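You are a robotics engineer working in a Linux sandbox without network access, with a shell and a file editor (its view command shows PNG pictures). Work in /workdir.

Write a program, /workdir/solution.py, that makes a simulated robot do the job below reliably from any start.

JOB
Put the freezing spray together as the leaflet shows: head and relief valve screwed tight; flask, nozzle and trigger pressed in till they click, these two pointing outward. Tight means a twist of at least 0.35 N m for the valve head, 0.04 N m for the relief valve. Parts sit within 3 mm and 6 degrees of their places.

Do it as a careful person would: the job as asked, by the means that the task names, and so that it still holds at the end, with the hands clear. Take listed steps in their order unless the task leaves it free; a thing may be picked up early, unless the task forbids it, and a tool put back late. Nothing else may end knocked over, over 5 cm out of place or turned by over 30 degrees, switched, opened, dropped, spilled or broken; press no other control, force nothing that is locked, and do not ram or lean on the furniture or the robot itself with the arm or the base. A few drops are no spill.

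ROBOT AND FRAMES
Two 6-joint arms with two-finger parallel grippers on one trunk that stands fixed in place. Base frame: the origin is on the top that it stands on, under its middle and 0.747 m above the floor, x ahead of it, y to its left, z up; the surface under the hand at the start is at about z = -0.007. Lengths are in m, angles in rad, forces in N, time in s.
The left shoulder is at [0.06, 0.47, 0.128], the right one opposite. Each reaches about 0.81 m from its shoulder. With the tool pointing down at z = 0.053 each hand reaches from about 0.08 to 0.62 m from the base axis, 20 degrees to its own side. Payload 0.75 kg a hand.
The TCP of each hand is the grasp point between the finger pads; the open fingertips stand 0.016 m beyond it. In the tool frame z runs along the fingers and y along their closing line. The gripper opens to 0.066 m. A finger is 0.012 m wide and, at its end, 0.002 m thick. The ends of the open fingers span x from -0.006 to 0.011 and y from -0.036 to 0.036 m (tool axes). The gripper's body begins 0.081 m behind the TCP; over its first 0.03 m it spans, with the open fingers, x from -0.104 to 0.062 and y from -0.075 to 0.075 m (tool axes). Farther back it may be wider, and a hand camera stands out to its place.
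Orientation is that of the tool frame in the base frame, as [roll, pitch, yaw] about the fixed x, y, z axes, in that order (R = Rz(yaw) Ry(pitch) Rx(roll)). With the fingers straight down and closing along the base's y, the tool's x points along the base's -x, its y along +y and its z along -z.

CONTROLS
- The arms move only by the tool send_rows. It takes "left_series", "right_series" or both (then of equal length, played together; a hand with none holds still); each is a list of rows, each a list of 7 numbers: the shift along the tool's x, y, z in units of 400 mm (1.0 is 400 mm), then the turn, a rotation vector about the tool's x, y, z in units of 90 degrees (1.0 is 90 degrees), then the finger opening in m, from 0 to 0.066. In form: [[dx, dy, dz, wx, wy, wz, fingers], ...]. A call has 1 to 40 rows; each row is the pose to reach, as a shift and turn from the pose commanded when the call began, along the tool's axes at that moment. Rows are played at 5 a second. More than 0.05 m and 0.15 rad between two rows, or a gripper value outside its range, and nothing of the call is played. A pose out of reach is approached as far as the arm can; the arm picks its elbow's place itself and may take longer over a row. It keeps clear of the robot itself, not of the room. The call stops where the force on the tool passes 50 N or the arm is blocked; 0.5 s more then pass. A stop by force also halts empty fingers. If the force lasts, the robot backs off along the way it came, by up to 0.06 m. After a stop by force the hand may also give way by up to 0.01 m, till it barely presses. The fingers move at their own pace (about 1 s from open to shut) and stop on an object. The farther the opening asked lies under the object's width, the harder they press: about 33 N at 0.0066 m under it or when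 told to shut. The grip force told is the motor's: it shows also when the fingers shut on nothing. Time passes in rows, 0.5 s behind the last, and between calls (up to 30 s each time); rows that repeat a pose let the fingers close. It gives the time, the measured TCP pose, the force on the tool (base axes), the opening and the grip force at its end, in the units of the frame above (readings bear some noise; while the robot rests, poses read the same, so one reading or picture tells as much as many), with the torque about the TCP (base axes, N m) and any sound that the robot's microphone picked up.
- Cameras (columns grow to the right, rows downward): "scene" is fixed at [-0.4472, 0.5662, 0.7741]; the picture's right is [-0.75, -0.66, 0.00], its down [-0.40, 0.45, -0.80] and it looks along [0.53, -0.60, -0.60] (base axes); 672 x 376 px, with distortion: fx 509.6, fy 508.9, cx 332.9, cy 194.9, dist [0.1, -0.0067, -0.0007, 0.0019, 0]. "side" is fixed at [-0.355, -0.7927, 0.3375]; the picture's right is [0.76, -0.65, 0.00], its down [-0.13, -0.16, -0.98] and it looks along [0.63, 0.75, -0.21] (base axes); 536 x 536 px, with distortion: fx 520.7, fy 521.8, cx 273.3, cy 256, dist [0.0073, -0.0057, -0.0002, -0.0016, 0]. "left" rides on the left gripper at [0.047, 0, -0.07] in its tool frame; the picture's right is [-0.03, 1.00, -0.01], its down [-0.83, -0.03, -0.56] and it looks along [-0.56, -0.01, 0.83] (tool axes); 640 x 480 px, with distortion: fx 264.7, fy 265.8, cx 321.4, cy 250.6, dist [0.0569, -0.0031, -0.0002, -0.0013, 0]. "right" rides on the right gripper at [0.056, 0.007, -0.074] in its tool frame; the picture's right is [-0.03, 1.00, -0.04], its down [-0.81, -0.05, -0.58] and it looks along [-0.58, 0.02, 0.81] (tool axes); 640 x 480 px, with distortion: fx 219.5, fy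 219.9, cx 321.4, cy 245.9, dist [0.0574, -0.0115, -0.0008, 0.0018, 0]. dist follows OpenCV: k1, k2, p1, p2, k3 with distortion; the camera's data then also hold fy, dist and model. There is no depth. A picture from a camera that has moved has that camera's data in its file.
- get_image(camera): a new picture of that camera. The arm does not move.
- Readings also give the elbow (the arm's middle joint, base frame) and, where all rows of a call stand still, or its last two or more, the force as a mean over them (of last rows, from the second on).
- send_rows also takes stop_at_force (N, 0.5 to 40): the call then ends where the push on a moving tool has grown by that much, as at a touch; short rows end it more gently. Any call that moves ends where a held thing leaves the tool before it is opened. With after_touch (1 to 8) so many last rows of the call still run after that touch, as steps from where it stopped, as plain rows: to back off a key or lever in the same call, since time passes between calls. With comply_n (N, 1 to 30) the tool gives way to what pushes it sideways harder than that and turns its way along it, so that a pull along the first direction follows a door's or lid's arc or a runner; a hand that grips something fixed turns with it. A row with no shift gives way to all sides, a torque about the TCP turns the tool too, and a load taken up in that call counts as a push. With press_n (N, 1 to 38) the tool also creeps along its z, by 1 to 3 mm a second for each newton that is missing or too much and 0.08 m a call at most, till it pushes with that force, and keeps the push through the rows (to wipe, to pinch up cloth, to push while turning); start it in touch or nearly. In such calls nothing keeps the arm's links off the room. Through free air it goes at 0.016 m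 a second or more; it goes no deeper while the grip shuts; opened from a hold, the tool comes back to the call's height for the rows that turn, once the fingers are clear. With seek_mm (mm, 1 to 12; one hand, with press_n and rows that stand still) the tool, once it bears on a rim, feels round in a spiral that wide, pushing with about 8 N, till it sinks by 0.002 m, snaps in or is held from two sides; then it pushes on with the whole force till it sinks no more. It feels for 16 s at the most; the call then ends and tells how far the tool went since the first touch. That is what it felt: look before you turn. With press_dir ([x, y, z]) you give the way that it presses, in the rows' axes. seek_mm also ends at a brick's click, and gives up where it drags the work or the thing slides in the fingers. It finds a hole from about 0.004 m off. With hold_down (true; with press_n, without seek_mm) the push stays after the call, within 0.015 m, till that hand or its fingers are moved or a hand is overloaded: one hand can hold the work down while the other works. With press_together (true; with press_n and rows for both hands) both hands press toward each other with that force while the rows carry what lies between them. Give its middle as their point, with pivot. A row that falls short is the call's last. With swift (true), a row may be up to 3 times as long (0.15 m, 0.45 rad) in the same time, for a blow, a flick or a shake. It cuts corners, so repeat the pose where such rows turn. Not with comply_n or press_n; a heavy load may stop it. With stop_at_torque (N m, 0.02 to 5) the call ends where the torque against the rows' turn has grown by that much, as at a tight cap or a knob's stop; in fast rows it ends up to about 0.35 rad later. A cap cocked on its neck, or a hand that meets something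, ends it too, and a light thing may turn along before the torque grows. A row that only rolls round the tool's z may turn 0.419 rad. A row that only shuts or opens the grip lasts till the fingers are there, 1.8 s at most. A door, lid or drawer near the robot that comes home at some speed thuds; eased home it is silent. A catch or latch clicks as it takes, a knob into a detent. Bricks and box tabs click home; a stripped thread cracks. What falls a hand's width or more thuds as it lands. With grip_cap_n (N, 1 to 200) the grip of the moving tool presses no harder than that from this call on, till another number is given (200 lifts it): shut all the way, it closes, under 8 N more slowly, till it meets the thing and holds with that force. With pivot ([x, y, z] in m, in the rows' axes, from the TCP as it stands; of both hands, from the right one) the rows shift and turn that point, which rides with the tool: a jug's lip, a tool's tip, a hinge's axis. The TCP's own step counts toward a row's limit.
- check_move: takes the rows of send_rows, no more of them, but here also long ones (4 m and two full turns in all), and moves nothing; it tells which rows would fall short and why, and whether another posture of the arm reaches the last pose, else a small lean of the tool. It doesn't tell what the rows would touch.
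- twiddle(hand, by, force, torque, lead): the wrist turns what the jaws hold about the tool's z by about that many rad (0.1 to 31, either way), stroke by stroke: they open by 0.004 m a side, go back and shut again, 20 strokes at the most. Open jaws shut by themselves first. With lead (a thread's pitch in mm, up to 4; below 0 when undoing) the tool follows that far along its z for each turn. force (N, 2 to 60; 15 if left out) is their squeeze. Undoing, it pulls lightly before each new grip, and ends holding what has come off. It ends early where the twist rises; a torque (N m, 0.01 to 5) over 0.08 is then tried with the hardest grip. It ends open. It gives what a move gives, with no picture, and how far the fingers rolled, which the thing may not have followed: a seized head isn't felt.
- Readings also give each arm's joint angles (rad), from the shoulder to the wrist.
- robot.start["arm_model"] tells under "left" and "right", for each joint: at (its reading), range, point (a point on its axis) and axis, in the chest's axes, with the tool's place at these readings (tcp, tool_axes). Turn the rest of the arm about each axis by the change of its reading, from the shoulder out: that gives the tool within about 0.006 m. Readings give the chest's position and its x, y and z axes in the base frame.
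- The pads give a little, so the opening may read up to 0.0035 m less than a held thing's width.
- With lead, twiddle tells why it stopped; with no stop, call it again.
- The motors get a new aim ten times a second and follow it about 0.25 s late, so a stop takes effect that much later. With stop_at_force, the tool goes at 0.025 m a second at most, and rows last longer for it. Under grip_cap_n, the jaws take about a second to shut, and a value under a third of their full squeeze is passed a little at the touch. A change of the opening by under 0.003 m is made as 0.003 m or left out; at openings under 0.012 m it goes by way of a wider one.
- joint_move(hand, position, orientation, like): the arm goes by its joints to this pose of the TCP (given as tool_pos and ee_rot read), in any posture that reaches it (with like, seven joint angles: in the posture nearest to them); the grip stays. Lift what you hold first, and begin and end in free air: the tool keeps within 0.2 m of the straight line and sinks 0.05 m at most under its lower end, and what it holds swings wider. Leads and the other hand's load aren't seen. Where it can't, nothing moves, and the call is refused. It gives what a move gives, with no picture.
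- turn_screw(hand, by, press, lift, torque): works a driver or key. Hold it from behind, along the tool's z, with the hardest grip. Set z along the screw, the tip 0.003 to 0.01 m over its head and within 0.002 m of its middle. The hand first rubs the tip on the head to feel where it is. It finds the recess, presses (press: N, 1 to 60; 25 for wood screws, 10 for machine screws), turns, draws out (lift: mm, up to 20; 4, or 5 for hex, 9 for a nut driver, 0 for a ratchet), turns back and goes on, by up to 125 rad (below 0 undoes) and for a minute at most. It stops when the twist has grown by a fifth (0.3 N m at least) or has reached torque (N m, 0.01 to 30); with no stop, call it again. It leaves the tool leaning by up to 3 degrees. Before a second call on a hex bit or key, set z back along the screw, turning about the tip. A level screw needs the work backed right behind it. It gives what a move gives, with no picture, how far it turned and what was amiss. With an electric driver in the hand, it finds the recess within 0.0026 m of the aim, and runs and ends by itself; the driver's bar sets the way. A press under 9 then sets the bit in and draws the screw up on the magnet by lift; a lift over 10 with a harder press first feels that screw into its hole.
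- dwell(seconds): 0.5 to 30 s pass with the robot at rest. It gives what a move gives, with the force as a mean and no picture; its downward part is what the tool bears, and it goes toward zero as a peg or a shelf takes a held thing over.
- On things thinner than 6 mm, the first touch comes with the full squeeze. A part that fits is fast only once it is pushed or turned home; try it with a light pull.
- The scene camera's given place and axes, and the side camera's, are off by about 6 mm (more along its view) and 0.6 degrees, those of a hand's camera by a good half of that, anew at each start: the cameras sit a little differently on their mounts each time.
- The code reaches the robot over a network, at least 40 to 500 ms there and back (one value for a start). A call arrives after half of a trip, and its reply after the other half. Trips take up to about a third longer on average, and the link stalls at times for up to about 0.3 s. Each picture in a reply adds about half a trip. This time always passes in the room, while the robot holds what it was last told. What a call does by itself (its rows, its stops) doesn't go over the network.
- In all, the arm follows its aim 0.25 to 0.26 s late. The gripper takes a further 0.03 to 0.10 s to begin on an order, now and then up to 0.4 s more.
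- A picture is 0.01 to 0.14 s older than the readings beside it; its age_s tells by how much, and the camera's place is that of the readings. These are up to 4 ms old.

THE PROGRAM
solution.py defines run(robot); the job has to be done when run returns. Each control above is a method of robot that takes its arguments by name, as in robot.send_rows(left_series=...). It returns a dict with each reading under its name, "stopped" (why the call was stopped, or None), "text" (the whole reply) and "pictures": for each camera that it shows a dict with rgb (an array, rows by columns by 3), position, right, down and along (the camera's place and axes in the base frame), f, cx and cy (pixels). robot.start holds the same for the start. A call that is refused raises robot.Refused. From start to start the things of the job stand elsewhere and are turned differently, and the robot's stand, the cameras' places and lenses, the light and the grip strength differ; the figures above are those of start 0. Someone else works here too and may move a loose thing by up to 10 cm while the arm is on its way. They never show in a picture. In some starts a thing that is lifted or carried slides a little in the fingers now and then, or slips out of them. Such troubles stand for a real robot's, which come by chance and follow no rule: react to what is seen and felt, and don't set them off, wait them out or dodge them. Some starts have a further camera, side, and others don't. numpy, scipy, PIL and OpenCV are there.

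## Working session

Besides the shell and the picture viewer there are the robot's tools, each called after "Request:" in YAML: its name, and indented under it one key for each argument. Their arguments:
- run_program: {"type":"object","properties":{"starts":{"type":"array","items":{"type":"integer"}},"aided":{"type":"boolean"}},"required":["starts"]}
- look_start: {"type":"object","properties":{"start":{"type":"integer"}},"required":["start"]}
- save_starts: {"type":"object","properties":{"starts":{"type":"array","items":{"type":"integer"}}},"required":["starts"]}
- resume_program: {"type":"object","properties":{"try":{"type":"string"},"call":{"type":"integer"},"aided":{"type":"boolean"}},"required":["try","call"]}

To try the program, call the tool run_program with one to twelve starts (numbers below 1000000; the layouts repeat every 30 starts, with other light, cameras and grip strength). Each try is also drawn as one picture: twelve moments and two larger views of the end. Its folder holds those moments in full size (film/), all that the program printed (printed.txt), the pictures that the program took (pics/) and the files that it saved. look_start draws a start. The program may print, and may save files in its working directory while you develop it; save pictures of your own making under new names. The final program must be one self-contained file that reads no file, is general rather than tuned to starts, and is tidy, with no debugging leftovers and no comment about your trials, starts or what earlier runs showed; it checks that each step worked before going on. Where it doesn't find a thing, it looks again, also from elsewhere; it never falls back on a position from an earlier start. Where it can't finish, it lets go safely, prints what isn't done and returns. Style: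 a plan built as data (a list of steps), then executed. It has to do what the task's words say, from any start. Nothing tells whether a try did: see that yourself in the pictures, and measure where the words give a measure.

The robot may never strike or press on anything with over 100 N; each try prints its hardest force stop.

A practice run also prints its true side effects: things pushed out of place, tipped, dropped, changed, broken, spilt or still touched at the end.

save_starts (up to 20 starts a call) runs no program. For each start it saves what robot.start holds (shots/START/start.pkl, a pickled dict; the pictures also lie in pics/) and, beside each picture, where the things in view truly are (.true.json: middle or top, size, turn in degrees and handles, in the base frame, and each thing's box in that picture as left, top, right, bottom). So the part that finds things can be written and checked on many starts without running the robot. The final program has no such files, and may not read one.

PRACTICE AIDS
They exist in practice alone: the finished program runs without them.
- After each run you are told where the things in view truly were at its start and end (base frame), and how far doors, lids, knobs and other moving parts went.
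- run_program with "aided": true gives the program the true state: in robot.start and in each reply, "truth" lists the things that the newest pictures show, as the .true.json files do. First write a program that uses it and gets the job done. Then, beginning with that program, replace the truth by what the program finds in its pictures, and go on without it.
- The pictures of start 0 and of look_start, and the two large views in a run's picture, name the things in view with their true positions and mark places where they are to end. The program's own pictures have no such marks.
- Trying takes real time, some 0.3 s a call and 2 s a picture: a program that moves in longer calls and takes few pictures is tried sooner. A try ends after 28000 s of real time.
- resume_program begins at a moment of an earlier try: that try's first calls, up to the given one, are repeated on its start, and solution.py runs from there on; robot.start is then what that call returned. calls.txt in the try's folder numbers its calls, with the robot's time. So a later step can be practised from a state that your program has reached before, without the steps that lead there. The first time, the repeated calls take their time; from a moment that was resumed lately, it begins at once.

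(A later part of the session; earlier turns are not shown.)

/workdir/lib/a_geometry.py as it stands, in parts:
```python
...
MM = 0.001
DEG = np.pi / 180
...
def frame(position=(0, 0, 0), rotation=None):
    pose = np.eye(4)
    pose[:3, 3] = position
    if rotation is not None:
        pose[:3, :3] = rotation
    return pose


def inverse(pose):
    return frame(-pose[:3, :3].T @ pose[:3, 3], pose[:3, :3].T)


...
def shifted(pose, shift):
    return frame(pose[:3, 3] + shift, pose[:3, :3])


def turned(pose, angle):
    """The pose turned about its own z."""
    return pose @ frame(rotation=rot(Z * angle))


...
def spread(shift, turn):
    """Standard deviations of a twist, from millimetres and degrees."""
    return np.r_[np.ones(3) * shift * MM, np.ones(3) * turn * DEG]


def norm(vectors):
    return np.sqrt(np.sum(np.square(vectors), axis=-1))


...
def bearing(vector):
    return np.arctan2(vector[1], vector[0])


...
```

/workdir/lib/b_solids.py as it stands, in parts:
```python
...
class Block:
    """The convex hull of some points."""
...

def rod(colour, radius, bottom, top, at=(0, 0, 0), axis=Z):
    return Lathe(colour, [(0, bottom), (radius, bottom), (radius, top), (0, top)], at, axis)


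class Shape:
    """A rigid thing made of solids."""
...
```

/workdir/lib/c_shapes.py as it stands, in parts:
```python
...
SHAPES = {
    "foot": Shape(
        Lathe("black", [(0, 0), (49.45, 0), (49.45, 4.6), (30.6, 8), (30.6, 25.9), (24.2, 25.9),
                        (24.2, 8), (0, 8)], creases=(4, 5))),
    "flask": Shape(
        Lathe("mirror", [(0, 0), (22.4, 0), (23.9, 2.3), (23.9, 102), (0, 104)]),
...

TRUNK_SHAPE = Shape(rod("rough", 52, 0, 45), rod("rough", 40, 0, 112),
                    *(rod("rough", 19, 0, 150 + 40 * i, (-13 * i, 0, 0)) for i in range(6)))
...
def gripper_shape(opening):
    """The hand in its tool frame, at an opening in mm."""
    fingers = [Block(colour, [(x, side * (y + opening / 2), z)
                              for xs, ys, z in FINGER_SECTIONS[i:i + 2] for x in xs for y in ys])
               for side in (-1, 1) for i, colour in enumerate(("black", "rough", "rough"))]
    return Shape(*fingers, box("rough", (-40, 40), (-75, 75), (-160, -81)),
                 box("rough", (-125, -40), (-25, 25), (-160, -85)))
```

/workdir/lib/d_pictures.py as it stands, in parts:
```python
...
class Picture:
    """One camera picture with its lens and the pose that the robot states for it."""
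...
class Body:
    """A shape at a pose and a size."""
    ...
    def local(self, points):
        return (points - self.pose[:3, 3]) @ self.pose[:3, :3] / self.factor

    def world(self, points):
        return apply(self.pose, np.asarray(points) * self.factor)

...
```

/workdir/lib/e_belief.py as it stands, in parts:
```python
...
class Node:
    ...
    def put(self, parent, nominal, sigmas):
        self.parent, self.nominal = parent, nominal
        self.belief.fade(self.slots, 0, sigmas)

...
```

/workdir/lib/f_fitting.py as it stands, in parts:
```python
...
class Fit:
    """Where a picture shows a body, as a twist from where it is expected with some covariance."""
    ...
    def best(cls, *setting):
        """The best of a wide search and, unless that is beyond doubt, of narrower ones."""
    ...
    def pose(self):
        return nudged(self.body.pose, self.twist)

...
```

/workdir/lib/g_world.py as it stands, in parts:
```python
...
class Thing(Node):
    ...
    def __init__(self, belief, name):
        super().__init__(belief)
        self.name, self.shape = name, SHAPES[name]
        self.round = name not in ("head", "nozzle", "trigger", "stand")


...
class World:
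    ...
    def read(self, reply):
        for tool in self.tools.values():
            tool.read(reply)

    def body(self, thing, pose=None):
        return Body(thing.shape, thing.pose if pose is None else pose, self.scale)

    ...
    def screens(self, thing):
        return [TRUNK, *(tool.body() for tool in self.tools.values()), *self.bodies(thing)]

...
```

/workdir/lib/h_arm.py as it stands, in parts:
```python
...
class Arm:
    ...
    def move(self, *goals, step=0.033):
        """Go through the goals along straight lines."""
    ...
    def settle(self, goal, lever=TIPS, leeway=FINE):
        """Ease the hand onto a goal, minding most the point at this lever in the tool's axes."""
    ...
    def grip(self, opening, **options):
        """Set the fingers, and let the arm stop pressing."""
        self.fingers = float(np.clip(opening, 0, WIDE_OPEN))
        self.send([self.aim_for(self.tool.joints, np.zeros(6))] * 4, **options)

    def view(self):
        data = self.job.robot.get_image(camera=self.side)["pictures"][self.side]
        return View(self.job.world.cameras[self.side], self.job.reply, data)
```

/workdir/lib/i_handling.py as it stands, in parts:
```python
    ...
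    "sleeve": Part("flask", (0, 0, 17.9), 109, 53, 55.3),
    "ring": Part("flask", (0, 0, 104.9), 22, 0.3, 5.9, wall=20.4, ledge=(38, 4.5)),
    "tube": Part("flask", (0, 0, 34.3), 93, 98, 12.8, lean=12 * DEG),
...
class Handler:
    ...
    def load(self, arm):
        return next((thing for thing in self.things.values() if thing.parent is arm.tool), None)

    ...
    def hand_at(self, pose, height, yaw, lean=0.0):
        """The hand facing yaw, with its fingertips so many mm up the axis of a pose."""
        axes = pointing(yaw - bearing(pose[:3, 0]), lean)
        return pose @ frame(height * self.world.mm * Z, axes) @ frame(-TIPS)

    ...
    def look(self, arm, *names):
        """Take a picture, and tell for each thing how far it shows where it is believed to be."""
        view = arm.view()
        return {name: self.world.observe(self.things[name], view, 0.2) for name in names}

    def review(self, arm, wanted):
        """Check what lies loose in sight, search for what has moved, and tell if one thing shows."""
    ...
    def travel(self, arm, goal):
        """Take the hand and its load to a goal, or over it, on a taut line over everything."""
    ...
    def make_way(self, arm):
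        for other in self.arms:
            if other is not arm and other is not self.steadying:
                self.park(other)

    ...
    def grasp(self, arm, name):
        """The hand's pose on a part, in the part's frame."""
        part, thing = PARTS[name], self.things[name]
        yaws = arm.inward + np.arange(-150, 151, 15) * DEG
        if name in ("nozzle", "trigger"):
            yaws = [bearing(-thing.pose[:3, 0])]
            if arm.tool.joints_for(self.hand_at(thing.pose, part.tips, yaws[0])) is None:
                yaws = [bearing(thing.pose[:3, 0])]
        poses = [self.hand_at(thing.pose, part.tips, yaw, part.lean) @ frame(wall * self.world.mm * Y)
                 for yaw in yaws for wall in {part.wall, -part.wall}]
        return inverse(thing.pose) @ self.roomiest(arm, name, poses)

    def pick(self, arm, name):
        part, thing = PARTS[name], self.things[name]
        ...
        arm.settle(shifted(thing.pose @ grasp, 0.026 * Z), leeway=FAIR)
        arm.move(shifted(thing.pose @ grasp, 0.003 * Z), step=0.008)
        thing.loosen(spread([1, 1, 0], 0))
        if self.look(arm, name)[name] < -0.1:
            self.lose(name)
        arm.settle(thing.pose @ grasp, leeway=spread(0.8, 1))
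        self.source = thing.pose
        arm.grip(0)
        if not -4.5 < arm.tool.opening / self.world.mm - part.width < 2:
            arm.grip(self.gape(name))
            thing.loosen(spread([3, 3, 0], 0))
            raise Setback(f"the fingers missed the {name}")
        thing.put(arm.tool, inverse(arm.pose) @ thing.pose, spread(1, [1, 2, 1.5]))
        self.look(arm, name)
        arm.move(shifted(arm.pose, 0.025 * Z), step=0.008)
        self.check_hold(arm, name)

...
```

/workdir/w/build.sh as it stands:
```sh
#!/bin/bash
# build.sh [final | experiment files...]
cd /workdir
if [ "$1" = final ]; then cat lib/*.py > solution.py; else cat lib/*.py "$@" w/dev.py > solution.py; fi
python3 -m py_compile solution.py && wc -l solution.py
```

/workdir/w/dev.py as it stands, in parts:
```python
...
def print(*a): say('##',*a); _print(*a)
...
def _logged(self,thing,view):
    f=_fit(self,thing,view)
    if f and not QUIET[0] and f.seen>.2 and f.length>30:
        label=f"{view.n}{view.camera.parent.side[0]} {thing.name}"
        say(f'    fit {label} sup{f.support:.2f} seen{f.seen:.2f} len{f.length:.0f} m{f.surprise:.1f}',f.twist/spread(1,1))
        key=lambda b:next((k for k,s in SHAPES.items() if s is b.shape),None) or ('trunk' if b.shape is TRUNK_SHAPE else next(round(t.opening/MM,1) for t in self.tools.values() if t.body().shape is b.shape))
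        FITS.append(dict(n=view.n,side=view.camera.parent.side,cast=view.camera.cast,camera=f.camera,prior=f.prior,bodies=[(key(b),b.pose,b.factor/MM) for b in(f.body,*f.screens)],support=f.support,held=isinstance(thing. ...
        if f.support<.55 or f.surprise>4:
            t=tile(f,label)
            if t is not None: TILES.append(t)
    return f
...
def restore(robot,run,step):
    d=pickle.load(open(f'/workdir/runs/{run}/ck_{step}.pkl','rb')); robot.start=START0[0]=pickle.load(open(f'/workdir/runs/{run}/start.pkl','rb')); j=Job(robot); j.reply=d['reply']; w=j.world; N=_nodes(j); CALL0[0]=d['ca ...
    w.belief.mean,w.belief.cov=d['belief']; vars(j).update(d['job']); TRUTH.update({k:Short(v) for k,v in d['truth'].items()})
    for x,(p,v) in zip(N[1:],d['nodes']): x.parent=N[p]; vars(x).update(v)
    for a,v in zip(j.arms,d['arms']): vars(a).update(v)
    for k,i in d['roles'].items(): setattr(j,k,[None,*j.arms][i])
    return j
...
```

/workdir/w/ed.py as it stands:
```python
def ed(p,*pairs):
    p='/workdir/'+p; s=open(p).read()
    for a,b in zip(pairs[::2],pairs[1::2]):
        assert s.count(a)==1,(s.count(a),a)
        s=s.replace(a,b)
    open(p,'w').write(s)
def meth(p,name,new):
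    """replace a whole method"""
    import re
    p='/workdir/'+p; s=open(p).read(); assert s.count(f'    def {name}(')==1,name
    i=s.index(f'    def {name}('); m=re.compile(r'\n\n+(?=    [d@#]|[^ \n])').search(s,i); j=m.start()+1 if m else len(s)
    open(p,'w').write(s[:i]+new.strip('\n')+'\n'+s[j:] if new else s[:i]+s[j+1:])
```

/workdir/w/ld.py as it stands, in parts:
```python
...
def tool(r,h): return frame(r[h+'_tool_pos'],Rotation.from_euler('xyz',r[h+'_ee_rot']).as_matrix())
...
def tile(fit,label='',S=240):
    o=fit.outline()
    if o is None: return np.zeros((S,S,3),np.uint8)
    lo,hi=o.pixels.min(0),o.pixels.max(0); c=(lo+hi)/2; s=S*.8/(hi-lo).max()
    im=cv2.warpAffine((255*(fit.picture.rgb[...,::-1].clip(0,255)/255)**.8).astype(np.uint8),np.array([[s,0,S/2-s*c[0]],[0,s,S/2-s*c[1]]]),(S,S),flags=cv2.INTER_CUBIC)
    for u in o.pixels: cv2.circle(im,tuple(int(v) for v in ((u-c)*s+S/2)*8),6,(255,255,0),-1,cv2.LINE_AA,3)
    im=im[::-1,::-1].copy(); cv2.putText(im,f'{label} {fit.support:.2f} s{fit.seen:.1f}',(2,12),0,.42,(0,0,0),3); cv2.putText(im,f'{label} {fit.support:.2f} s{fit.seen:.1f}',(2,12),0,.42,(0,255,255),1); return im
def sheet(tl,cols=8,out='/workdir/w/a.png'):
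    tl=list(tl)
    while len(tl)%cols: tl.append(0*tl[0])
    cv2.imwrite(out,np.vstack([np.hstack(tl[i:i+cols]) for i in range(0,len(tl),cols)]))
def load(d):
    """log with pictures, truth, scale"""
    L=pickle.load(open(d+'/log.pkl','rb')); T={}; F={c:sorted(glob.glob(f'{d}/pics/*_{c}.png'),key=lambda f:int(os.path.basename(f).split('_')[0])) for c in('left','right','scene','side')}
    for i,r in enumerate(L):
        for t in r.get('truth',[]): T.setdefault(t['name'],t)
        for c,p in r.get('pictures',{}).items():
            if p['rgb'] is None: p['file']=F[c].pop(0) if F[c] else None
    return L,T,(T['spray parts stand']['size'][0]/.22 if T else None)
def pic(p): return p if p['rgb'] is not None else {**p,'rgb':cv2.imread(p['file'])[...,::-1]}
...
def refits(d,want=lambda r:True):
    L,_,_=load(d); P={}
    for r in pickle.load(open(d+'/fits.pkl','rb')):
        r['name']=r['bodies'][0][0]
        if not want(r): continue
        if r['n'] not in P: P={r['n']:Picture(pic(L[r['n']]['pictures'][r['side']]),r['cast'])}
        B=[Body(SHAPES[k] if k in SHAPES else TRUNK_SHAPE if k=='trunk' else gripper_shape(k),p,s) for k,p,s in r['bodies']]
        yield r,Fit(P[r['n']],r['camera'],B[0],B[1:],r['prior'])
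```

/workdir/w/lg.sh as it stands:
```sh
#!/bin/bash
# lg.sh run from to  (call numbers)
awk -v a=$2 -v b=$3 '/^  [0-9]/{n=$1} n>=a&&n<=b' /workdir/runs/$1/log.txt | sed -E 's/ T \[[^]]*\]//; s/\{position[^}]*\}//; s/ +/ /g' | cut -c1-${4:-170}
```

View /workdir/runs/033_start1/fits0.jpg

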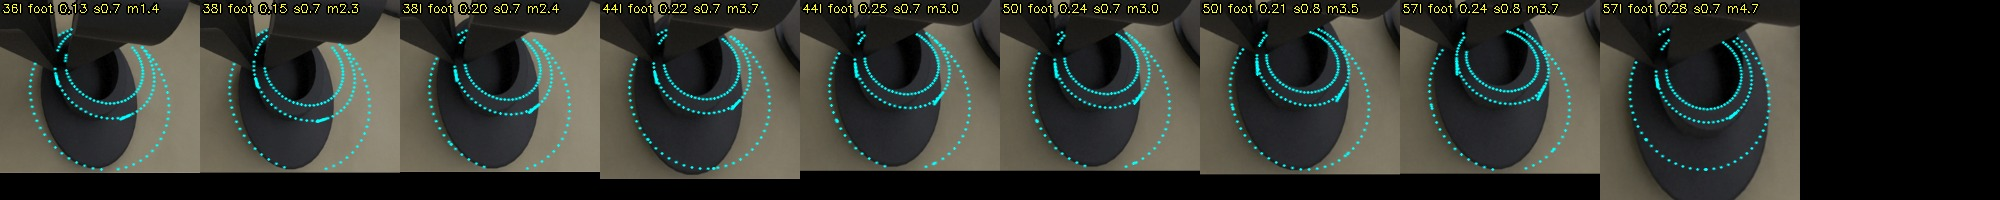

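```bash
cd /workdir && cat > w/x1.py <<'E'

def run(robot):
    j=restore(robot,'033_start0',4); a=j.worker; r=j.things['ring']; mm=j.world.mm; j.make_way(a)
    yaw=bearing(j.things['stand'].pose[:3,1])
    def over(g):
        j.travel(a,shifted(r.pose@g,.05*Z)); j.review(a,'ring'); a.settle(shifted(r.pose@g,.02*Z)); j.look(a,'ring'); a.move(shifted(r.pose@g,.003*Z),step=.008); a.settle(r.pose@g); j.look(a,'ring')
    g=inverse(r.pose)@j.hand_at(r.pose,-3.5,yaw,0)
    over(g)
    for d in(3,6.5,10,14,20,30):
        a.grip((46.6-d)*mm); a.view()
    a.grip(.062); a.view()
    g=inverse(r.pose)@j.hand_at(r.pose,-1.5,yaw+np.pi/2,0)@frame(20.4*mm*Y)
    a.move(shifted(a.pose,.03*Z)); a.grip(.02); over(g)
    for o in(.0055,.0025,0):
        a.grip(o); a.view()
    a.move(shifted(a.pose,.02*Z),step=.008); a.view()
E
w/build.sh w/x1.py
```

```text
1958 solution.py
```

Request:
resume_program:
  try: "033_start0"
  call: 110
  aided: true

```text
start 0: the program ran to its end; ended at 229 s after 54 calls; force stops 0; side effects: w cryo seal is still touched; picture: runs/034_start0/film.png
truly, at the start (base frame, m): spray foot middle [0.134, -0.01, 0.006], turned -97.0 degrees; insulating sleeve middle [0.205, 0.312, 0.031], turned -121.0 degrees; seal ring middle [0.104, -0.141, 0.011]; dip tube middle [0.171, -0.178, 0.057], turned -103.0 degrees; spray flask middle [0.213, 0.189, 0.056], turned -133.0 degrees; valve head middle [0.148, 0.131, 0.018], turned -88.0 degrees; relief valve middle [0.07, -0.227, 0.017], turned -145.0 degrees; spray nozzle middle [0.074, -0.296, 0.041], turned -100.0 degrees; spray trigger middle [0.15, -0.296, 0.037], turned 80.0 degrees; drying beads tub middle [0.449, -0.695, 0.038], turned -134.0 degrees; spray parts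 stand middle [0.123, -0.22, 0.045], turned -100.0 degrees
truly, at the end (base frame, m): spray foot middle [0.134, -0.01, 0.006], turned -97.0 degrees; insulating sleeve middle [0.134, -0.011, 0.056], turned -62.0 degrees; seal ring middle [0.1, -0.145, 0.028]; dip tube middle [0.171, -0.178, 0.057], turned -103.0 degrees; spray flask middle [0.134, -0.01, 0.065], turned -135.0 degrees; valve head middle [0.148, 0.131, 0.018], turned -88.0 degrees; relief valve middle [0.07, -0.227, 0.017], turned -145.0 degrees; spray nozzle middle [0.074, -0.296, 0.041], turned -100.0 degrees; spray trigger middle [0.15, -0.296, 0.037], turned 80.0 degrees; spray parts stand middle [0.123, -0.22, 0.045], turned -100.0 degrees; leaflet middle [0.443, 0.026, 0.123], turned -84.0 degrees
55 calls, 90 s, cpu 2 s
```

```bash
cd /workdir && w/lg.sh 034_start0 120 170 | grep -v "fit" | grep "right: [46]"; python3 - <<'E'
import pickle,os
L=pickle.load(open('/workdir/runs/034_start0/log.pkl','rb')); n=[str(i) for i,r in enumerate(L) if r['call']=='get_image']; print(n); print(sorted(os.listdir('/workdir/runs/034_start0/pics'))[::2])
E
python3 - <<'E'
import cv2,glob,numpy as np
F=sorted(glob.glob('/workdir/runs/034_start0/pics/*right.png'))[-15:]
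T=[cv2.resize(cv2.imread(f)[::-1,::-1][190:370,200:440],None,fx=1.6,fy=1.6,interpolation=cv2.INTER_CUBIC) for f in F]
cv2.imwrite('/workdir/w/a.png',np.vstack([np.hstack(T[i:i+5]) for i in(0,5,10)]))
E
```

```text
 125 t190.5 {right: 4} [ 114.2 -154. 23.6] F [1.1, -0.9, -4.3] op43.2 g0.1
 127 t192.1 {right: 4} [ 113.9 -153.9 23.3] F [0.3, 1.9, -3.6] op39.2 g0.0
 129 t193.7 {right: 4} [ 113.6 -153.8 23.3] F [0.1, 3.4, -1.8] op35.2 g0.5
 131 t195.3 {right: 4} [ 113.5 -153.8 23.3] F [-0.3, -0.7, -2.5] op32.0 g2.9
 133 t197.1 {right: 4} [ 113.5 -153.8 23.3] F [-0.8, -0.3, -0.1] op31.6 g25.5
 135 t198.7 {right: 4} [ 113.5 -153.8 23.3] F [-0.6, 2.8, -0.9] op31.6 g33.1
 137 t200.3 {right: 4} [ 113.2 -153.9 23.5] F [1.6, 2.4, -2.6] op61.6 g0.1
 140 t203.2 {right: 4} [ 113.3 -153.4 52.5] F [0.1, 3.9, 0.3] op20.0 g0.0
 143 t209.5 {right: 4} [ 92.5 -148.4 46.3] F [1.8, 1.6, 6.4] op20.0 g0.1
 157 t223.3 {right: 4} [ 92.4 -147.1 25.3] F [-1.2, 9.5, 0.9] op6.4 g0.1
 159 t225.4 {right: 4} [ 92.5 -146.8 25.1] F [0.9, 9.6, 1.1] op3.2 g0.7
 161 t227.0 {right: 4} [ 93.1 -146.8 25.3] F [0.4, -0.2, -0.3] op0.0 g29.1
['3', '6', '14', '16', '18', '20', '22', '24', '26', '28', '32', '42', '46', '48', '50', '52', '54']
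['132_left.json', '136_right.json', '139_right.json', '148_right.json', '150_right.json', '152_right.json', '155_right.json', '157_right.json', '159_right.json', '161_right.json', '163_right.json', '168_right.json', '178_right.json', '183_right.json', '185_right.json', '187_right.json', '189_right.json', '191_right.json']
```

View /workdir/w/a.png

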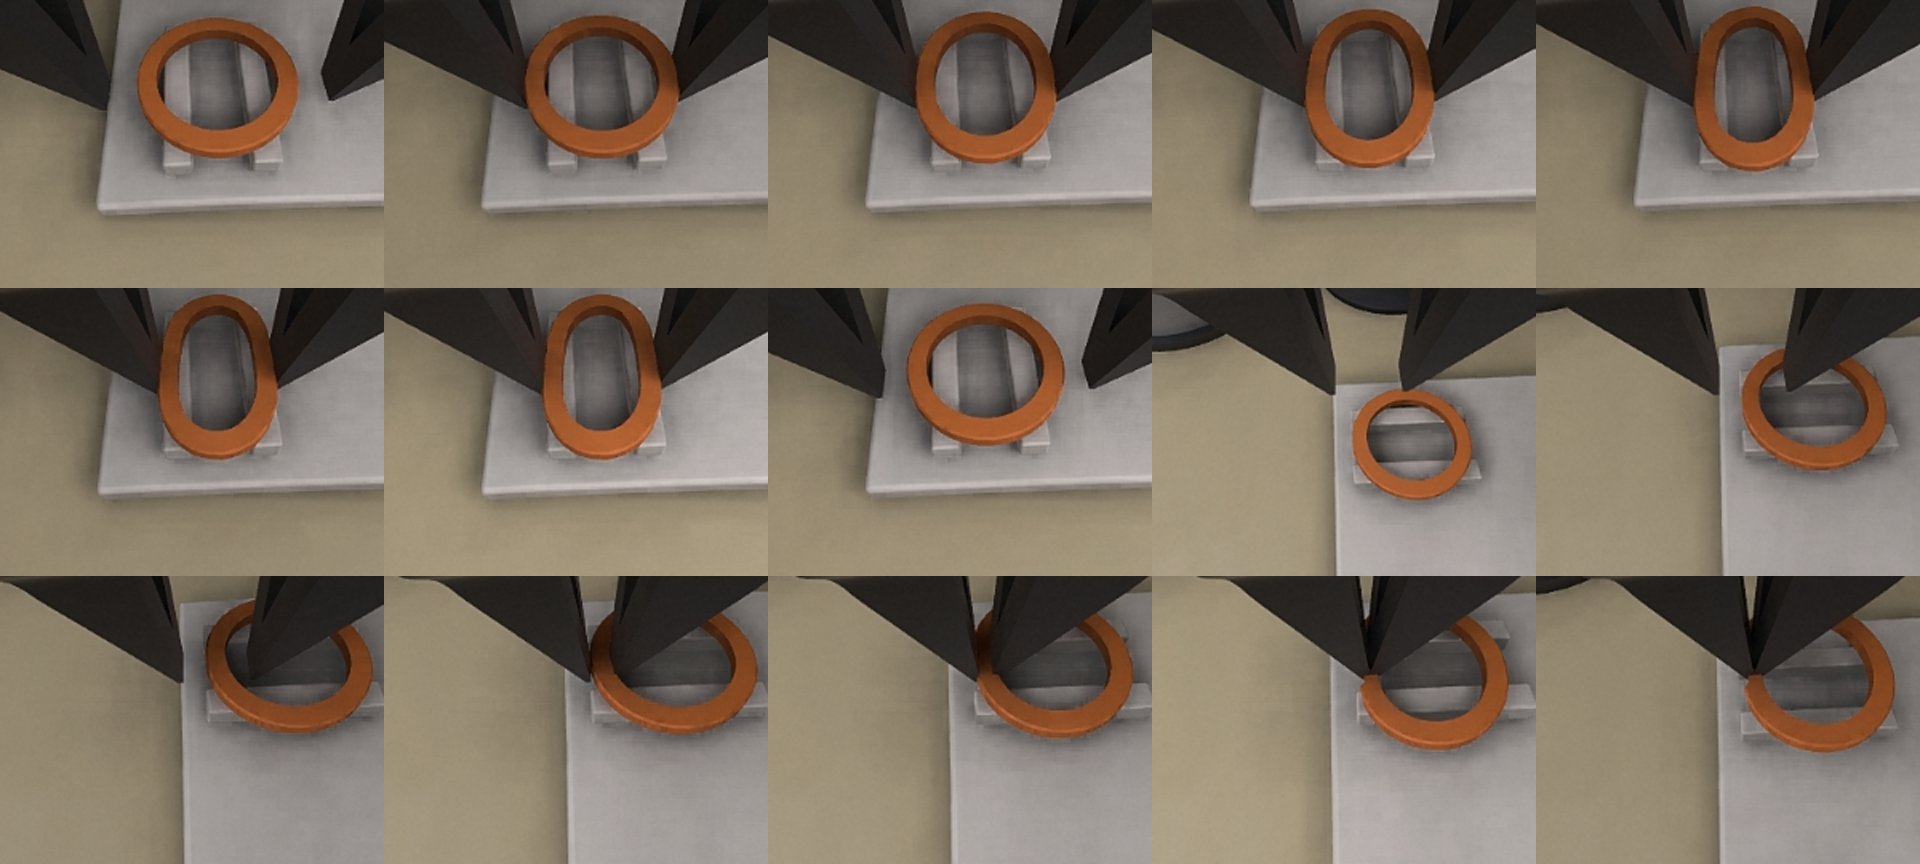

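```bash
cd /workdir && python3 - <<'E'
import pickle
for run,a in(('034_start0',44),('033_start0',118)):
  L=pickle.load(open(f'/workdir/runs/{run}/log.pkl','rb'))
  for i,r in enumerate(L[a:a+12],a):
    print(i,r['call'],r.get('right_opening'),[{k:v for k,v in t.items() if k not in('name','box')} for t in r.get('truth',[]) if t['name']=='seal ring'][:1],[t['centre'] for t in r.get('truth',[]) if 'stand' in t['name']][:1])
E
```

```text
44 send_rows 0.02 [{'centre': [0.103, -0.141, 0.011], 'corners': [[0.12, -0.156, 0.013], [0.122, -0.13, 0.013], [0.09, -0.124, 0.013], [0.087, -0.156, 0.013]], 'top_z': 0.013}] [[0.123, -0.22, 0.045]]
45 send_rows 0.02 [{'centre': [0.103, -0.141, 0.011], 'corners': [[0.12, -0.156, 0.013], [0.122, -0.13, 0.013], [0.09, -0.124, 0.013], [0.087, -0.156, 0.013]], 'top_z': 0.013}] [[0.123, -0.22, 0.045]]
46 get_image None [{'centre': [0.103, -0.141, 0.011], 'corners': [[0.12, -0.156, 0.013], [0.122, -0.13, 0.013], [0.09, -0.124, 0.013], [0.087, -0.156, 0.013]], 'top_z': 0.013}] [[0.123, -0.22, 0.045]]
47 send_rows 0.0064 [{'centre': [0.103, -0.141, 0.011], 'corners': [[0.12, -0.156, 0.013], [0.122, -0.13, 0.013], [0.09, -0.124, 0.013], [0.087, -0.156, 0.013]], 'top_z': 0.013}] [[0.123, -0.22, 0.045]]
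48 get_image None [{'centre': [0.103, -0.141, 0.011], 'corners': [[0.12, -0.156, 0.013], [0.122, -0.13, 0.013], [0.09, -0.124, 0.013], [0.087, -0.156, 0.013]], 'top_z': 0.013}] [[0.123, -0.22, 0.045]]
49 send_rows 0.0032 [{'centre': [0.102, -0.141, 0.011], 'corners': [[0.12, -0.129, 0.013], [0.088, -0.123, 0.013], [0.085, -0.156, 0.01], [0.118, -0.156, 0.013]], 'top_z': 0.013}] [[0.123, -0.22, 0.045]]
50 get_image None [{'centre': [0.102, -0.141, 0.011], 'corners': [[0.12, -0.129, 0.013], [0.088, -0.123, 0.013], [0.085, -0.156, 0.01], [0.118, -0.156, 0.013]], 'top_z': 0.013}] [[0.123, -0.22, 0.045]]
51 send_rows 0.0 [{'centre': [0.1, -0.143, 0.011], 'corners': [[0.115, -0.127, 0.013], [0.088, -0.123, 0.013], [0.082, -0.155, 0.013], [0.113, -0.16, 0.013]], 'top_z': 0.013}] [[0.123, -0.22, 0.045]]
52 get_image None [{'centre': [0.1, -0.143, 0.011], 'corners': [[0.115, -0.127, 0.013], [0.088, -0.123, 0.013], [0.082, -0.155, 0.013], [0.113, -0.16, 0.013]], 'top_z': 0.013}] [[0.123, -0.22, 0.045]]
53 send_rows 0.0 [{'centre': [0.1, -0.144, 0.028], 'corners': [[0.115, -0.13, 0.03], [0.089, -0.124, 0.029], [0.082, -0.157, 0.029], [0.113, -0.162, 0.029]], 'top_z': 0.03}] [[0.123, -0.22, 0.045]]
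54 get_image None [{'centre': [0.1, -0.145, 0.028], 'corners': [[0.115, -0.13, 0.03], [0.089, -0.124, 0.029], [0.082, -0.157, 0.029], [0.113, -0.162, 0.029]], 'top_z': 0.03}] [[0.123, -0.22, 0.045]]
118 send_rows 0.0216 [{'centre': [0.104, -0.141, 0.011], 'corners': [[0.12, -0.156, 0.013], [0.118, -0.124, 0.013], [0.091, -0.124, 0.01], [0.088, -0.156, 0.013]], 'top_z': 0.013}] [[0.123, -0.22, 0.045]]
119 get_image None [{'centre': [0.104, -0.141, 0.011], 'corners': [[0.12, -0.156, 0.013], [0.118, -0.124, 0.013], [0.091, -0.124, 0.01], [0.088, -0.156, 0.013]], 'top_z': 0.013}] [[0.123, -0.22, 0.045]]
120 send_rows 0.0216 [{'centre': [0.104, -0.141, 0.011], 'corners': [[0.12, -0.156, 0.013], [0.118, -0.124, 0.013], [0.091, -0.124, 0.01], [0.088, -0.156, 0.013]], 'top_z': 0.013}] [[0.123, -0.22, 0.045]]
121 send_rows 0.0 [{'centre': [0.104, -0.141, 0.011], 'corners': [[0.124, -0.15, 0.013], [0.112, -0.119, 0.012], [0.084, -0.135, 0.013], [0.1, -0.163, 0.01]], 'top_z': 0.014}] [[0.123, -0.221, 0.045]]
122 send_rows 0.022 [{'centre': [0.108, -0.144, 0.011], 'corners': [[0.123, -0.16, 0.01], [0.123, -0.128, 0.013], [0.091, -0.131, 0.01], [0.096, -0.163, 0.009]], 'top_z': 0.013}] [[0.123, -0.221, 0.045]]
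123 joint_move 0.022 [{'centre': [0.108, -0.144, 0.011], 'corners': [[0.123, -0.16, 0.01], [0.123, -0.128, 0.013], [0.091, -0.131, 0.01], [0.096, -0.163, 0.009]], 'top_z': 0.013}] [[0.123, -0.221, 0.045]]
124 send_rows 0.022 [{'centre': [0.108, -0.144, 0.011], 'corners': [[0.123, -0.16, 0.01], [0.123, -0.128, 0.013], [0.091, -0.131, 0.01], [0.096, -0.163, 0.009]], 'top_z': 0.013}] [[0.123, -0.221, 0.045]]
125 send_rows 0.022 [{'centre': [0.108, -0.144, 0.011], 'corners': [[0.123, -0.16, 0.01], [0.123, -0.128, 0.013], [0.091, -0.131, 0.01], [0.096, -0.163, 0.013]], 'top_z': 0.013}] [[0.123, -0.221, 0.045]]
126 send_rows 0.022 [{'centre': [0.108, -0.144, 0.011], 'corners': [[0.123, -0.16, 0.01], [0.123, -0.128, 0.013], [0.091, -0.131, 0.01], [0.096, -0.163, 0.013]], 'top_z': 0.013}] [[0.123, -0.221, 0.045]]
127 send_rows 0.0656 [{'centre': [0.108, -0.144, 0.011], 'corners': [[0.123, -0.16, 0.01], [0.123, -0.128, 0.013], [0.091, -0.131, 0.01], [0.096, -0.163, 0.013]], 'top_z': 0.013}] [[0.123, -0.221, 0.045]]
128 get_image None [{'centre': [0.108, -0.144, 0.011], 'corners': [[0.123, -0.16, 0.01], [0.123, -0.128, 0.013], [0.091, -0.131, 0.01], [0.096, -0.163, 0.013]], 'top_z': 0.013}] [[0.123, -0.221, 0.045]]
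129 send_rows 0.022 [{'centre': [0.108, -0.144, 0.011], 'corners': [[0.123, -0.16, 0.01], [0.123, -0.128, 0.013], [0.091, -0.131, 0.01], [0.096, -0.163, 0.013]], 'top_z': 0.013}] [[0.123, -0.221, 0.045]]
```

```bash
cd /workdir && export OMP_NUM_THREADS=1 OPENBLAS_NUM_THREADS=1 && cat > /tmp/e.py <<'E'
exec(open('/workdir/w/ed.py').read())
ed('lib/b_solids.py','''def rod(''','''def oval(colour, radii, heights, power=1.0):
    angle = np.linspace(0, 2 * np.pi, 32, endpoint=False)
    circle = np.c_[np.cos(angle), np.sin(angle)]
    return Block(colour, [(*xy, z) for xy in np.sign(circle) * abs(circle) ** power * radii
                          for z in heights])


def rod(''')
ed('w/ld.py','''    for i,r in enumerate(L):
        for t in''','''    if len(F['left']+F['right'])>sum(c in('left','right') for r in L for c in r.get('pictures',{})): print('picture count differs')
    for i,r in enumerate(L):
        for t in''')
E
python3 /tmp/e.py; cat > w/t1.py <<'E'
exec(open('/workdir/w/ld.py').read())
tl=[]
def trial(f,shape,sy):
    hand=[b for b in f.screens[1:3] if norm(b.pose[:3,3]-f.body.pose[:3,3])<.1][0].pose
    p=turned(f.body.pose,bearing(hand[:3,1])-bearing(f.body.pose[:3,1])); l=inverse(hand)@p; l[1,3]*=sy
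    return Fit.best(f.picture,f.camera,Body(shape,hand@l,f.body.factor/MM),f.screens,np.diag(spread(1.5,2)**2))
F=[f for d,n in(('033_start1',36),('033_start7',32)) for r,f in refits('runs/'+d,lambda r:r['n']==n and r['name']=='foot')]
for sx,sy,sz in product((1,1.04,1.08,1.12),(.7,.73),(1,1.08)):
    s=Shape(oval('black',49.45*np.array([sx,sy]),(0,4.6*sz)),oval('black',30.6*np.array([sx,sy]),(4,25.9*sz)))
    G=[trial(f,s,sy) for f in F]; print(sx,sy,sz,*[(round(g.support,2),g.twist/spread(1,1)) for g in G])
    if (sx,sy,sz)==(1.08,.7,1.08): tl+=[tile(g,'',400) for g in G]
r,f=[x for x in refits('runs/034_start0',lambda r:r['n']==14)][0]
L=load('runs/034_start0')[0]; f.picture=Picture(pic(L[26]['pictures']['right']),r['cast']); f.screens[2].shape=gripper_shape(31.6)
for a,b,p in product((26,27,28,29),(16,16.6),(.8,.9,1)):
    g=trial(f,Shape(oval('orange',(a,b),(0,4.5),p)),.7); print(a,b,p,round(g.support,2),g.twist/spread(1,1))
    if (a,b,p)==(28,16.6,.9): tl.append(tile(g,'',400))
sheet(tl,3)
E
python3 w/t1.py
```

```text
1 0.7 1 (np.float64(0.75), array([-0.62,  1.38,  0.25,  0.57, -1.79,  5.86])) (np.float64(0.88), array([-0.24, -0.79,  0.83,  0.17, -0.54,  1.09]))
1 0.7 1.08 (np.float64(0.81), array([-0.43,  1.45, -0.72, -0.54,  0.4 ,  7.08])) (np.float64(0.84), array([-0.23, -0.78,  0.45,  0.13, -0.36,  1.04]))
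1 0.73 1 (np.float64(0.72), array([-0.84,  1.56, -2.29, -3.16, -6.16,  5.78])) (np.float64(0.74), array([ 0.53, -0.76, -3.08,  4.98,  1.79, -0.7 ]))
1 0.73 1.08 (np.float64(0.69), array([-0.61,  1.72, -3.76, -4.68, -3.48,  7.35])) (np.float64(0.7), array([ 0.31, -0.68, -3.05,  4.32, -0.35,  0.1 ]))
1.04 0.7 1 (np.float64(0.77), array([-0.46, -0.36,  0.04,  4.26, -1.32,  5.  ])) (np.float64(0.75), array([-0.28,  0.84,  0.89, -4.53, -0.78,  1.76]))
1.04 0.7 1.08 (np.float64(0.75), array([-0.47, -0.34, -0.3 ,  4.31, -1.43,  4.91])) (np.float64(0.76), array([ 0.  ,  0.81,  0.3 , -4.11,  1.42,  0.58]))
1.04 0.73 1 (np.float64(0.77), array([-0.41, -0.36, -3.05,  1.29, -3.59,  4.94])) (np.float64(0.87), array([ 0.26,  0.95, -2.76,  0.44, -0.54,  0.83]))
1.04 0.73 1.08 (np.float64(0.83), array([-0.06, -0.22, -4.53, -0.44,  0.06,  6.94])) (np.float64(0.88), array([ 0.2 ,  0.93, -3.32,  0.23, -0.43,  1.1 ]))
1.08 0.7 1 (np.float64(0.72), array([-0.37, -2.17,  0.71,  6.95, -3.09,  3.89])) (np.float64(0.78), array([ 0.32,  2.39,  0.52, -7.51,  3.16, -0.3 ]))
1.08 0.7 1.08 (np.float64(0.7), array([-0.08, -2.24,  0.8 ,  5.48, -2.52,  4.86])) (np.float64(0.7), array([ 0.25,  2.44,  0.65, -6.4 ,  1.71,  0.01]))
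1.08 0.73 1 (np.float64(0.77), array([-0.07, -2.04, -3.74,  4.02, -1.63,  5.  ])) (np.float64(0.76), array([ 0.16,  2.56, -2.85, -4.15, -0.75,  1.74]))
1.08 0.73 1.08 (np.float64(0.77), array([-0.03, -1.99, -4.32,  3.83, -1.01,  5.23])) (np.float64(0.78), array([ 0.43,  2.54, -3.43, -3.75,  1.24,  0.66]))
1.12 0.7 1 (np.float64(0.67), array([ 0.35, -3.9 ,  0.77,  8.03, -0.95,  5.13])) (np.float64(0.67), array([-0.02,  4.02,  1.25, -9.63, -1.03,  1.4 ]))
1.12 0.7 1.08 (np.float64(0.66), array([ 0.25, -3.89,  0.53,  8.26, -1.62,  4.81])) (np.float64(0.61), array([ 0.31,  4.11,  1.24, -8.36,  0.25,  0.28]))
1.12 0.73 1 (np.float64(0.76), array([ 0.14, -3.72, -4.01,  7.63, -1.04,  4.41])) (np.float64(0.69), array([ 0.62,  4.27, -2.35, -5.81,  0.1 ,  0.45]))
1.12 0.73 1.08 (np.float64(0.63), array([ 0.34, -4.  , -2.28,  3.48, -2.88,  5.02])) (np.float64(0.72), array([ 0.42,  4.12, -3.27, -7.14,  0.46,  1.01]))
26 16 0.8 0.93 [-1.6   0.51  2.68 -1.99 -1.37 -2.97]
26 16 0.9 0.77 [-2.03  0.44  3.47 -1.73 -1.71 -1.97]
26 16 1 0.56 [-1.78  0.57  2.98 -0.77 -2.99 -0.91]
26 16.6 0.8 0.97 [-0.77  0.2   1.06 -1.88 -2.83 -2.87]
26 16.6 0.9 0.87 [-1.19  0.14  2.16 -2.23 -2.52 -1.39]
26 16.6 1 0.7 [-1.4  -0.19  2.7  -1.58 -2.56  0.3 ]
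27 16 0.8 0.89 [-0.87  0.38  2.15 -1.56  1.19 -3.03]
27 16 0.9 0.75 [-1.    0.21  2.37 -1.43  0.52 -0.87]
27 16 1 0.57 [-1.23  0.04  2.8  -0.8   0.29  1.09]
27 16.6 0.8 0.96 [-0.12  0.05  0.62 -1.35 -0.15 -2.88]
27 16.6 0.9 0.87 [-1.09  0.26  2.41 -1.29  0.6  -2.87]
27 16.6 1 0.73 [-1.17 -0.03  2.71 -1.26  0.33 -0.42]
28 16 0.8 0.88 [-0.33  0.26  1.91 -0.96  3.75 -3.25]
28 16 0.9 0.71 [-0.25  0.08  1.76 -1.1   2.68 -0.86]
28 16 1 0.53 [-0.56 -0.1   2.4  -0.55  2.14  0.36]
28 16.6 0.8 0.97 [ 0.35 -0.03  0.5  -0.56  2.6  -3.24]
28 16.6 0.9 0.88 [-0.43  0.12  1.9  -0.93  2.98 -2.79]
28 16.6 1 0.71 [-0.6  -0.12  2.28 -0.53  2.2  -1.09]
29 16 0.8 0.85 [ 0.21  0.13  1.6  -0.55  5.98 -3.09]
29 16 0.9 0.64 [ 0.31  0.01  1.45 -0.52  4.6  -1.2 ]
29 16 1 0.44 [-0.65  0.23  1.46 -0.08  1.81  0.24]
29 16.6 0.8 0.97 [ 0.84 -0.13  0.32  0.41  4.84 -3.44]
29 16.6 0.9 0.86 [ 0.08 -0.01  1.62 -0.54  5.26 -2.81]
29 16.6 1 0.61 [ 0.24 -0.28  1.45 -0.33  2.77 -0.83]
```

View /workdir/w/a.png

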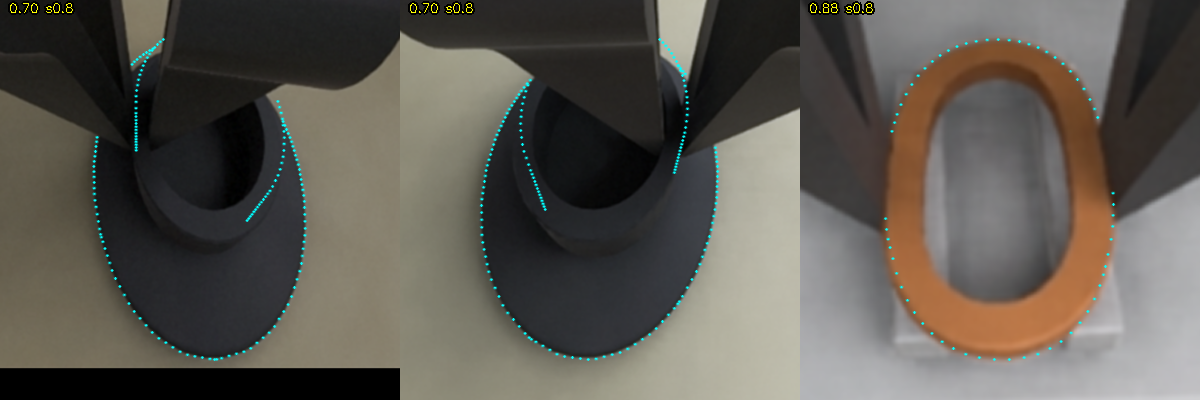

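```bash
cd /workdir && export OMP_NUM_THREADS=1 OPENBLAS_NUM_THREADS=1 && cat > /tmp/e.py <<'E'
exec(open('/workdir/w/ed.py').read())
ed('lib/c_shapes.py','''TRUNK_SHAPE =''','''SQUASH = 0.7
SQUASHED = {
    "foot": Shape(oval("black", (49.45, 49.45 * SQUASH), (0, 4.6)),
                  oval("rough", (30.6, 30.6 * SQUASH), (4, 25.9))),
    "ring": Shape(oval("orange", (27.2, 16.7), (0, 4.5), 0.8)),
}

TRUNK_SHAPE =''')
ed('lib/g_world.py','''        self.name, self.shape = name, SHAPES[name]
        self.round = name not in ("head", "nozzle", "trigger", "stand")
''','''        self.name = name
        self.round = name not in ("head", "nozzle", "trigger", "stand")

    @property
    def shape(self):
        squashed = self.name in SQUASHED and isinstance(self.parent, Tool)
        return (SQUASHED if squashed else SHAPES)[self.name]
''')
ed('lib/i_handling.py','22, 0.3, 5.9, wall=20.4,','25, -2.2, 46.6, lean=10 * DEG,',
'''        if not -4.5 < arm.tool.opening / self.world.mm - part.width < 2:''','''        squash = SQUASH if name in SQUASHED else 1
        if not -4.2 < arm.tool.opening / self.world.mm - part.width * squash < 2:''',
'''        thing.put(arm.tool, inverse(arm.pose) @ thing.pose, spread(1, [1, 2, 1.5]))
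''','''        spin = (bearing(arm.pose[:3, 1]) - bearing(thing.pose[:3, 1])) * thing.round
        held = inverse(arm.pose) @ turned(thing.pose, spin)
        held[1, 3] *= squash
        thing.put(arm.tool, held, spread(1, [1, 2, 4 if name in SQUASHED else 1.5]))
''',
'''        yaws = arm.inward + np.arange(-150, 151, 15) * DEG
''','''        yaws, tips, lean = arm.inward + np.arange(-150, 151, 15) * DEG, part.tips, part.lean
''','''                yaws = [bearing(thing.pose[:3, 0])]
        poses = [self.hand_at(thing.pose, part.tips, yaw, part.lean) @''','''                yaws = [bearing(thing.pose[:3, 0])]
        elif name == "ring" and thing.local[2, 3] > 0.012:
            yaws = bearing(self.things["stand"].pose[:3, 1]) + np.array([-15, 0, 15, 165, 180, 195]) * DEG
        elif name == "ring":
            tips, lean = 0.5, 0
        poses = [self.hand_at(thing.pose, tips, yaw, lean) @''')
ed('w/dev.py',"key=lambda b:next((k for k,s in SHAPES.items() if s is b.shape),None) or","key=lambda b:next((k for k,s in SHAPES.items() if s is b.shape),None) or next((k+'*' for k,s in SQUASHED.items() if s is b.shape),None) or")
ed('w/ld.py',"SHAPES[k] if k in SHAPES else","SHAPES[k] if k in SHAPES else SQUASHED[k[:-1]] if str(k)[-1]=='*' else")
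E
python3 /tmp/e.py; w/build.sh
```

```text
1969 solution.py
```

Request:
run_program:
  starts: [0,1,7]
  aided: true

```text
start 0: the program ran to its end; ended at 417 s after 284 calls; force stops 0; side effects: w cryo stand tipped; picture: runs/035_start0/film.png
truly, at the start (base frame, m): spray foot middle [0.134, -0.01, 0.006], turned -97.0 degrees; insulating sleeve middle [0.205, 0.312, 0.031], turned -121.0 degrees; seal ring middle [0.104, -0.141, 0.011]; dip tube middle [0.171, -0.178, 0.057], turned -103.0 degrees; spray flask middle [0.213, 0.189, 0.056], turned -133.0 degrees; valve head middle [0.148, 0.131, 0.018], turned -88.0 degrees; relief valve middle [0.07, -0.227, 0.017], turned -145.0 degrees; spray nozzle middle [0.074, -0.296, 0.041], turned -100.0 degrees; spray trigger middle [0.15, -0.296, 0.037], turned 80.0 degrees; drying beads tub middle [0.449, -0.695, 0.038], turned -134.0 degrees; spray parts stand middle [0.123, -0.22, 0.045], turned -100.0 degrees
truly, at the end (base frame, m): spray foot middle [0.134, -0.01, 0.006], turned -97.0 degrees; insulating sleeve middle [0.134, -0.009, 0.056], turned -41.0 degrees; seal ring middle [0.168, -0.38, -0.005]; dip tube middle [0.225, -0.102, 0.009], turned -69.0 degrees; spray flask middle [0.134, -0.01, 0.065], turned -135.0 degrees; valve head middle [0.148, 0.131, 0.018], turned -88.0 degrees; relief valve middle [0.226, -0.198, 0.002], turned -2.0 degrees; spray nozzle middle [0.274, -0.239, -0.001], turned 13.0 degrees; spray trigger middle [0.29, -0.179, 0.0], turned 47.0 degrees; spray parts stand middle [0.232, -0.152, 0.053], turned -70.0 degrees
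Setback (lay the seal ring round the neck): the ring does not show in the fingers
Setback (lay the seal ring round the neck): not found: ring
Setback (lay the seal ring round the neck): not found: ring
Setback (lay the seal ring round the neck): not found: ring
Not done: lay the seal ring round the neck; hang the dip tube into the flask; set the valve head on the neck; hold the spray steady; screw the valve head tight; turn the pegs clear of the holding hand; screw the relief valve on tight; press the trigger on, pointing outward; press the nozzle on, pointing outward; check that the valve head is still tight; clear the hands and check the spray
285 calls, 542 s, cpu 68 s

start 1: the program ran to its end; ended at 346 s after 243 calls; force stops 0; side effects: none; picture: runs/035_start1/film.png
truly, at the start (base frame, m): spray foot middle [0.159, 0.143, 0.011], turned -103.0 degrees; insulating sleeve middle [0.232, 0.305, 0.034], turned -83.0 degrees; seal ring middle [0.138, -0.112, 0.015]; dip tube middle [0.205, -0.143, 0.061], turned 33.0 degrees; spray flask middle [0.318, 0.161, 0.06], turned -113.0 degrees; valve head middle [0.161, 0.309, 0.022], turned -108.0 degrees; relief valve middle [0.134, -0.172, 0.021], turned 35.0 degrees; spray nozzle middle [0.115, -0.262, 0.045], turned -98.0 degrees; spray trigger middle [0.189, -0.259, 0.041], turned 82.0 degrees; leaflet middle [0.47, 0.034, 0.128], turned -98.0 degrees; spray parts stand middle [0.16, -0.186, 0.048], turned -98.0 degrees; drying beads tub middle [0.427, -0.572, 0.035], turned -159.0 degrees
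truly, at the end (base frame, m): spray foot middle [0.094, -0.082, 0.043], turned 126.0 degrees; insulating sleeve middle [0.106, -0.132, 0.031], turned 16.0 degrees; seal ring middle [0.161, -0.132, 0.0]; dip tube middle [0.188, -0.236, 0.061], turned -167.0 degrees; spray flask middle [0.107, -0.136, 0.03], turned 134.0 degrees; valve head middle [0.161, 0.309, 0.022], turned -108.0 degrees; relief valve middle [0.562, 0.46, 0.006], turned 127.0 degrees; spray nozzle middle [0.338, -0.146, 0.008], turned 49.0 degrees; spray trigger middle [0.256, -0.142, 0.041], turned -137.0 degrees; spray parts stand middle [0.247, -0.216, 0.048], turned 56.0 degrees; drying beads tub middle [0.427, -0.572, 0.035], turned -159.0 degrees
Setback (lay the seal ring round the neck): the ring caught on its way in
Setback (lay the seal ring round the neck): the spray is not where it was
Setback (lay the seal ring round the neck): not found: foot
Setback (lay the seal ring round the neck): not found: foot
Not done: lay the seal ring round the neck; hang the dip tube into the flask; set the valve head on the neck; hold the spray steady; screw the valve head tight; turn the pegs clear of the holding hand; screw the relief valve on tight; press the trigger on, pointing outward; press the nozzle on, pointing outward; check that the valve head is still tight; clear the hands and check the spray
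244 calls, 763 s, cpu 64 s

start 7: the program ran to its end; ended at 392 s after 246 calls; force stops 0; side effects: w cryo stand is still touched; picture: runs/035_start7/film.png
truly, at the start (base frame, m): spray foot middle [0.154, -0.103, 0.009], turned 90.0 degrees; insulating sleeve middle [0.202, -0.357, 0.032], turned 133.0 degrees; seal ring middle [0.165, 0.04, 0.013]; dip tube middle [0.094, 0.063, 0.057], turned 171.0 degrees; spray flask middle [0.108, -0.245, 0.056], turned 113.0 degrees; valve head middle [0.216, -0.256, 0.019], turned 126.0 degrees; relief valve middle [0.146, 0.087, 0.019], turned -108.0 degrees; spray nozzle middle [0.159, 0.19, 0.042], turned 92.0 degrees; spray trigger middle [0.091, 0.188, 0.036], turned -86.0 degrees; spray parts stand middle [0.13, 0.111, 0.045], turned 92.0 degrees
truly, at the end (base frame, m): spray foot middle [0.111, -0.084, 0.009], turned 58.0 degrees; insulating sleeve middle [0.112, -0.085, 0.056], turned 56.0 degrees; seal ring middle [0.104, 0.047, 0.028]; dip tube middle [0.099, -0.001, 0.092], turned -130.0 degrees; spray flask middle [0.111, -0.084, 0.064], turned 101.0 degrees; valve head middle [0.216, -0.256, 0.019], turned 126.0 degrees; relief valve middle [0.089, -0.037, 0.007], turned -155.0 degrees; spray nozzle middle [0.138, 0.122, 0.031], turned 32.0 degrees; spray trigger middle [-0.088, 0.063, 0.003], turned 137.0 degrees; spray parts stand middle [0.109, 0.052, 0.066], turned 111.0 degrees
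Setback (lay the seal ring round the neck): the fingers missed the ring
Setback (lay the seal ring round the neck): the ring does not show in the fingers
Setback (lay the seal ring round the neck): the ring is not where it was
Setback (lay the seal ring round the neck): the ring is not where it was
Not done: lay the seal ring round the neck; hang the dip tube into the flask; set the valve head on the neck; hold the spray steady; screw the valve head tight; turn the pegs clear of the holding hand; screw the relief valve on tight; press the trigger on, pointing outward; press the nozzle on, pointing outward; check that the valve head is still tight; clear the hands and check the spray
247 calls, 637 s, cpu 65 s
```

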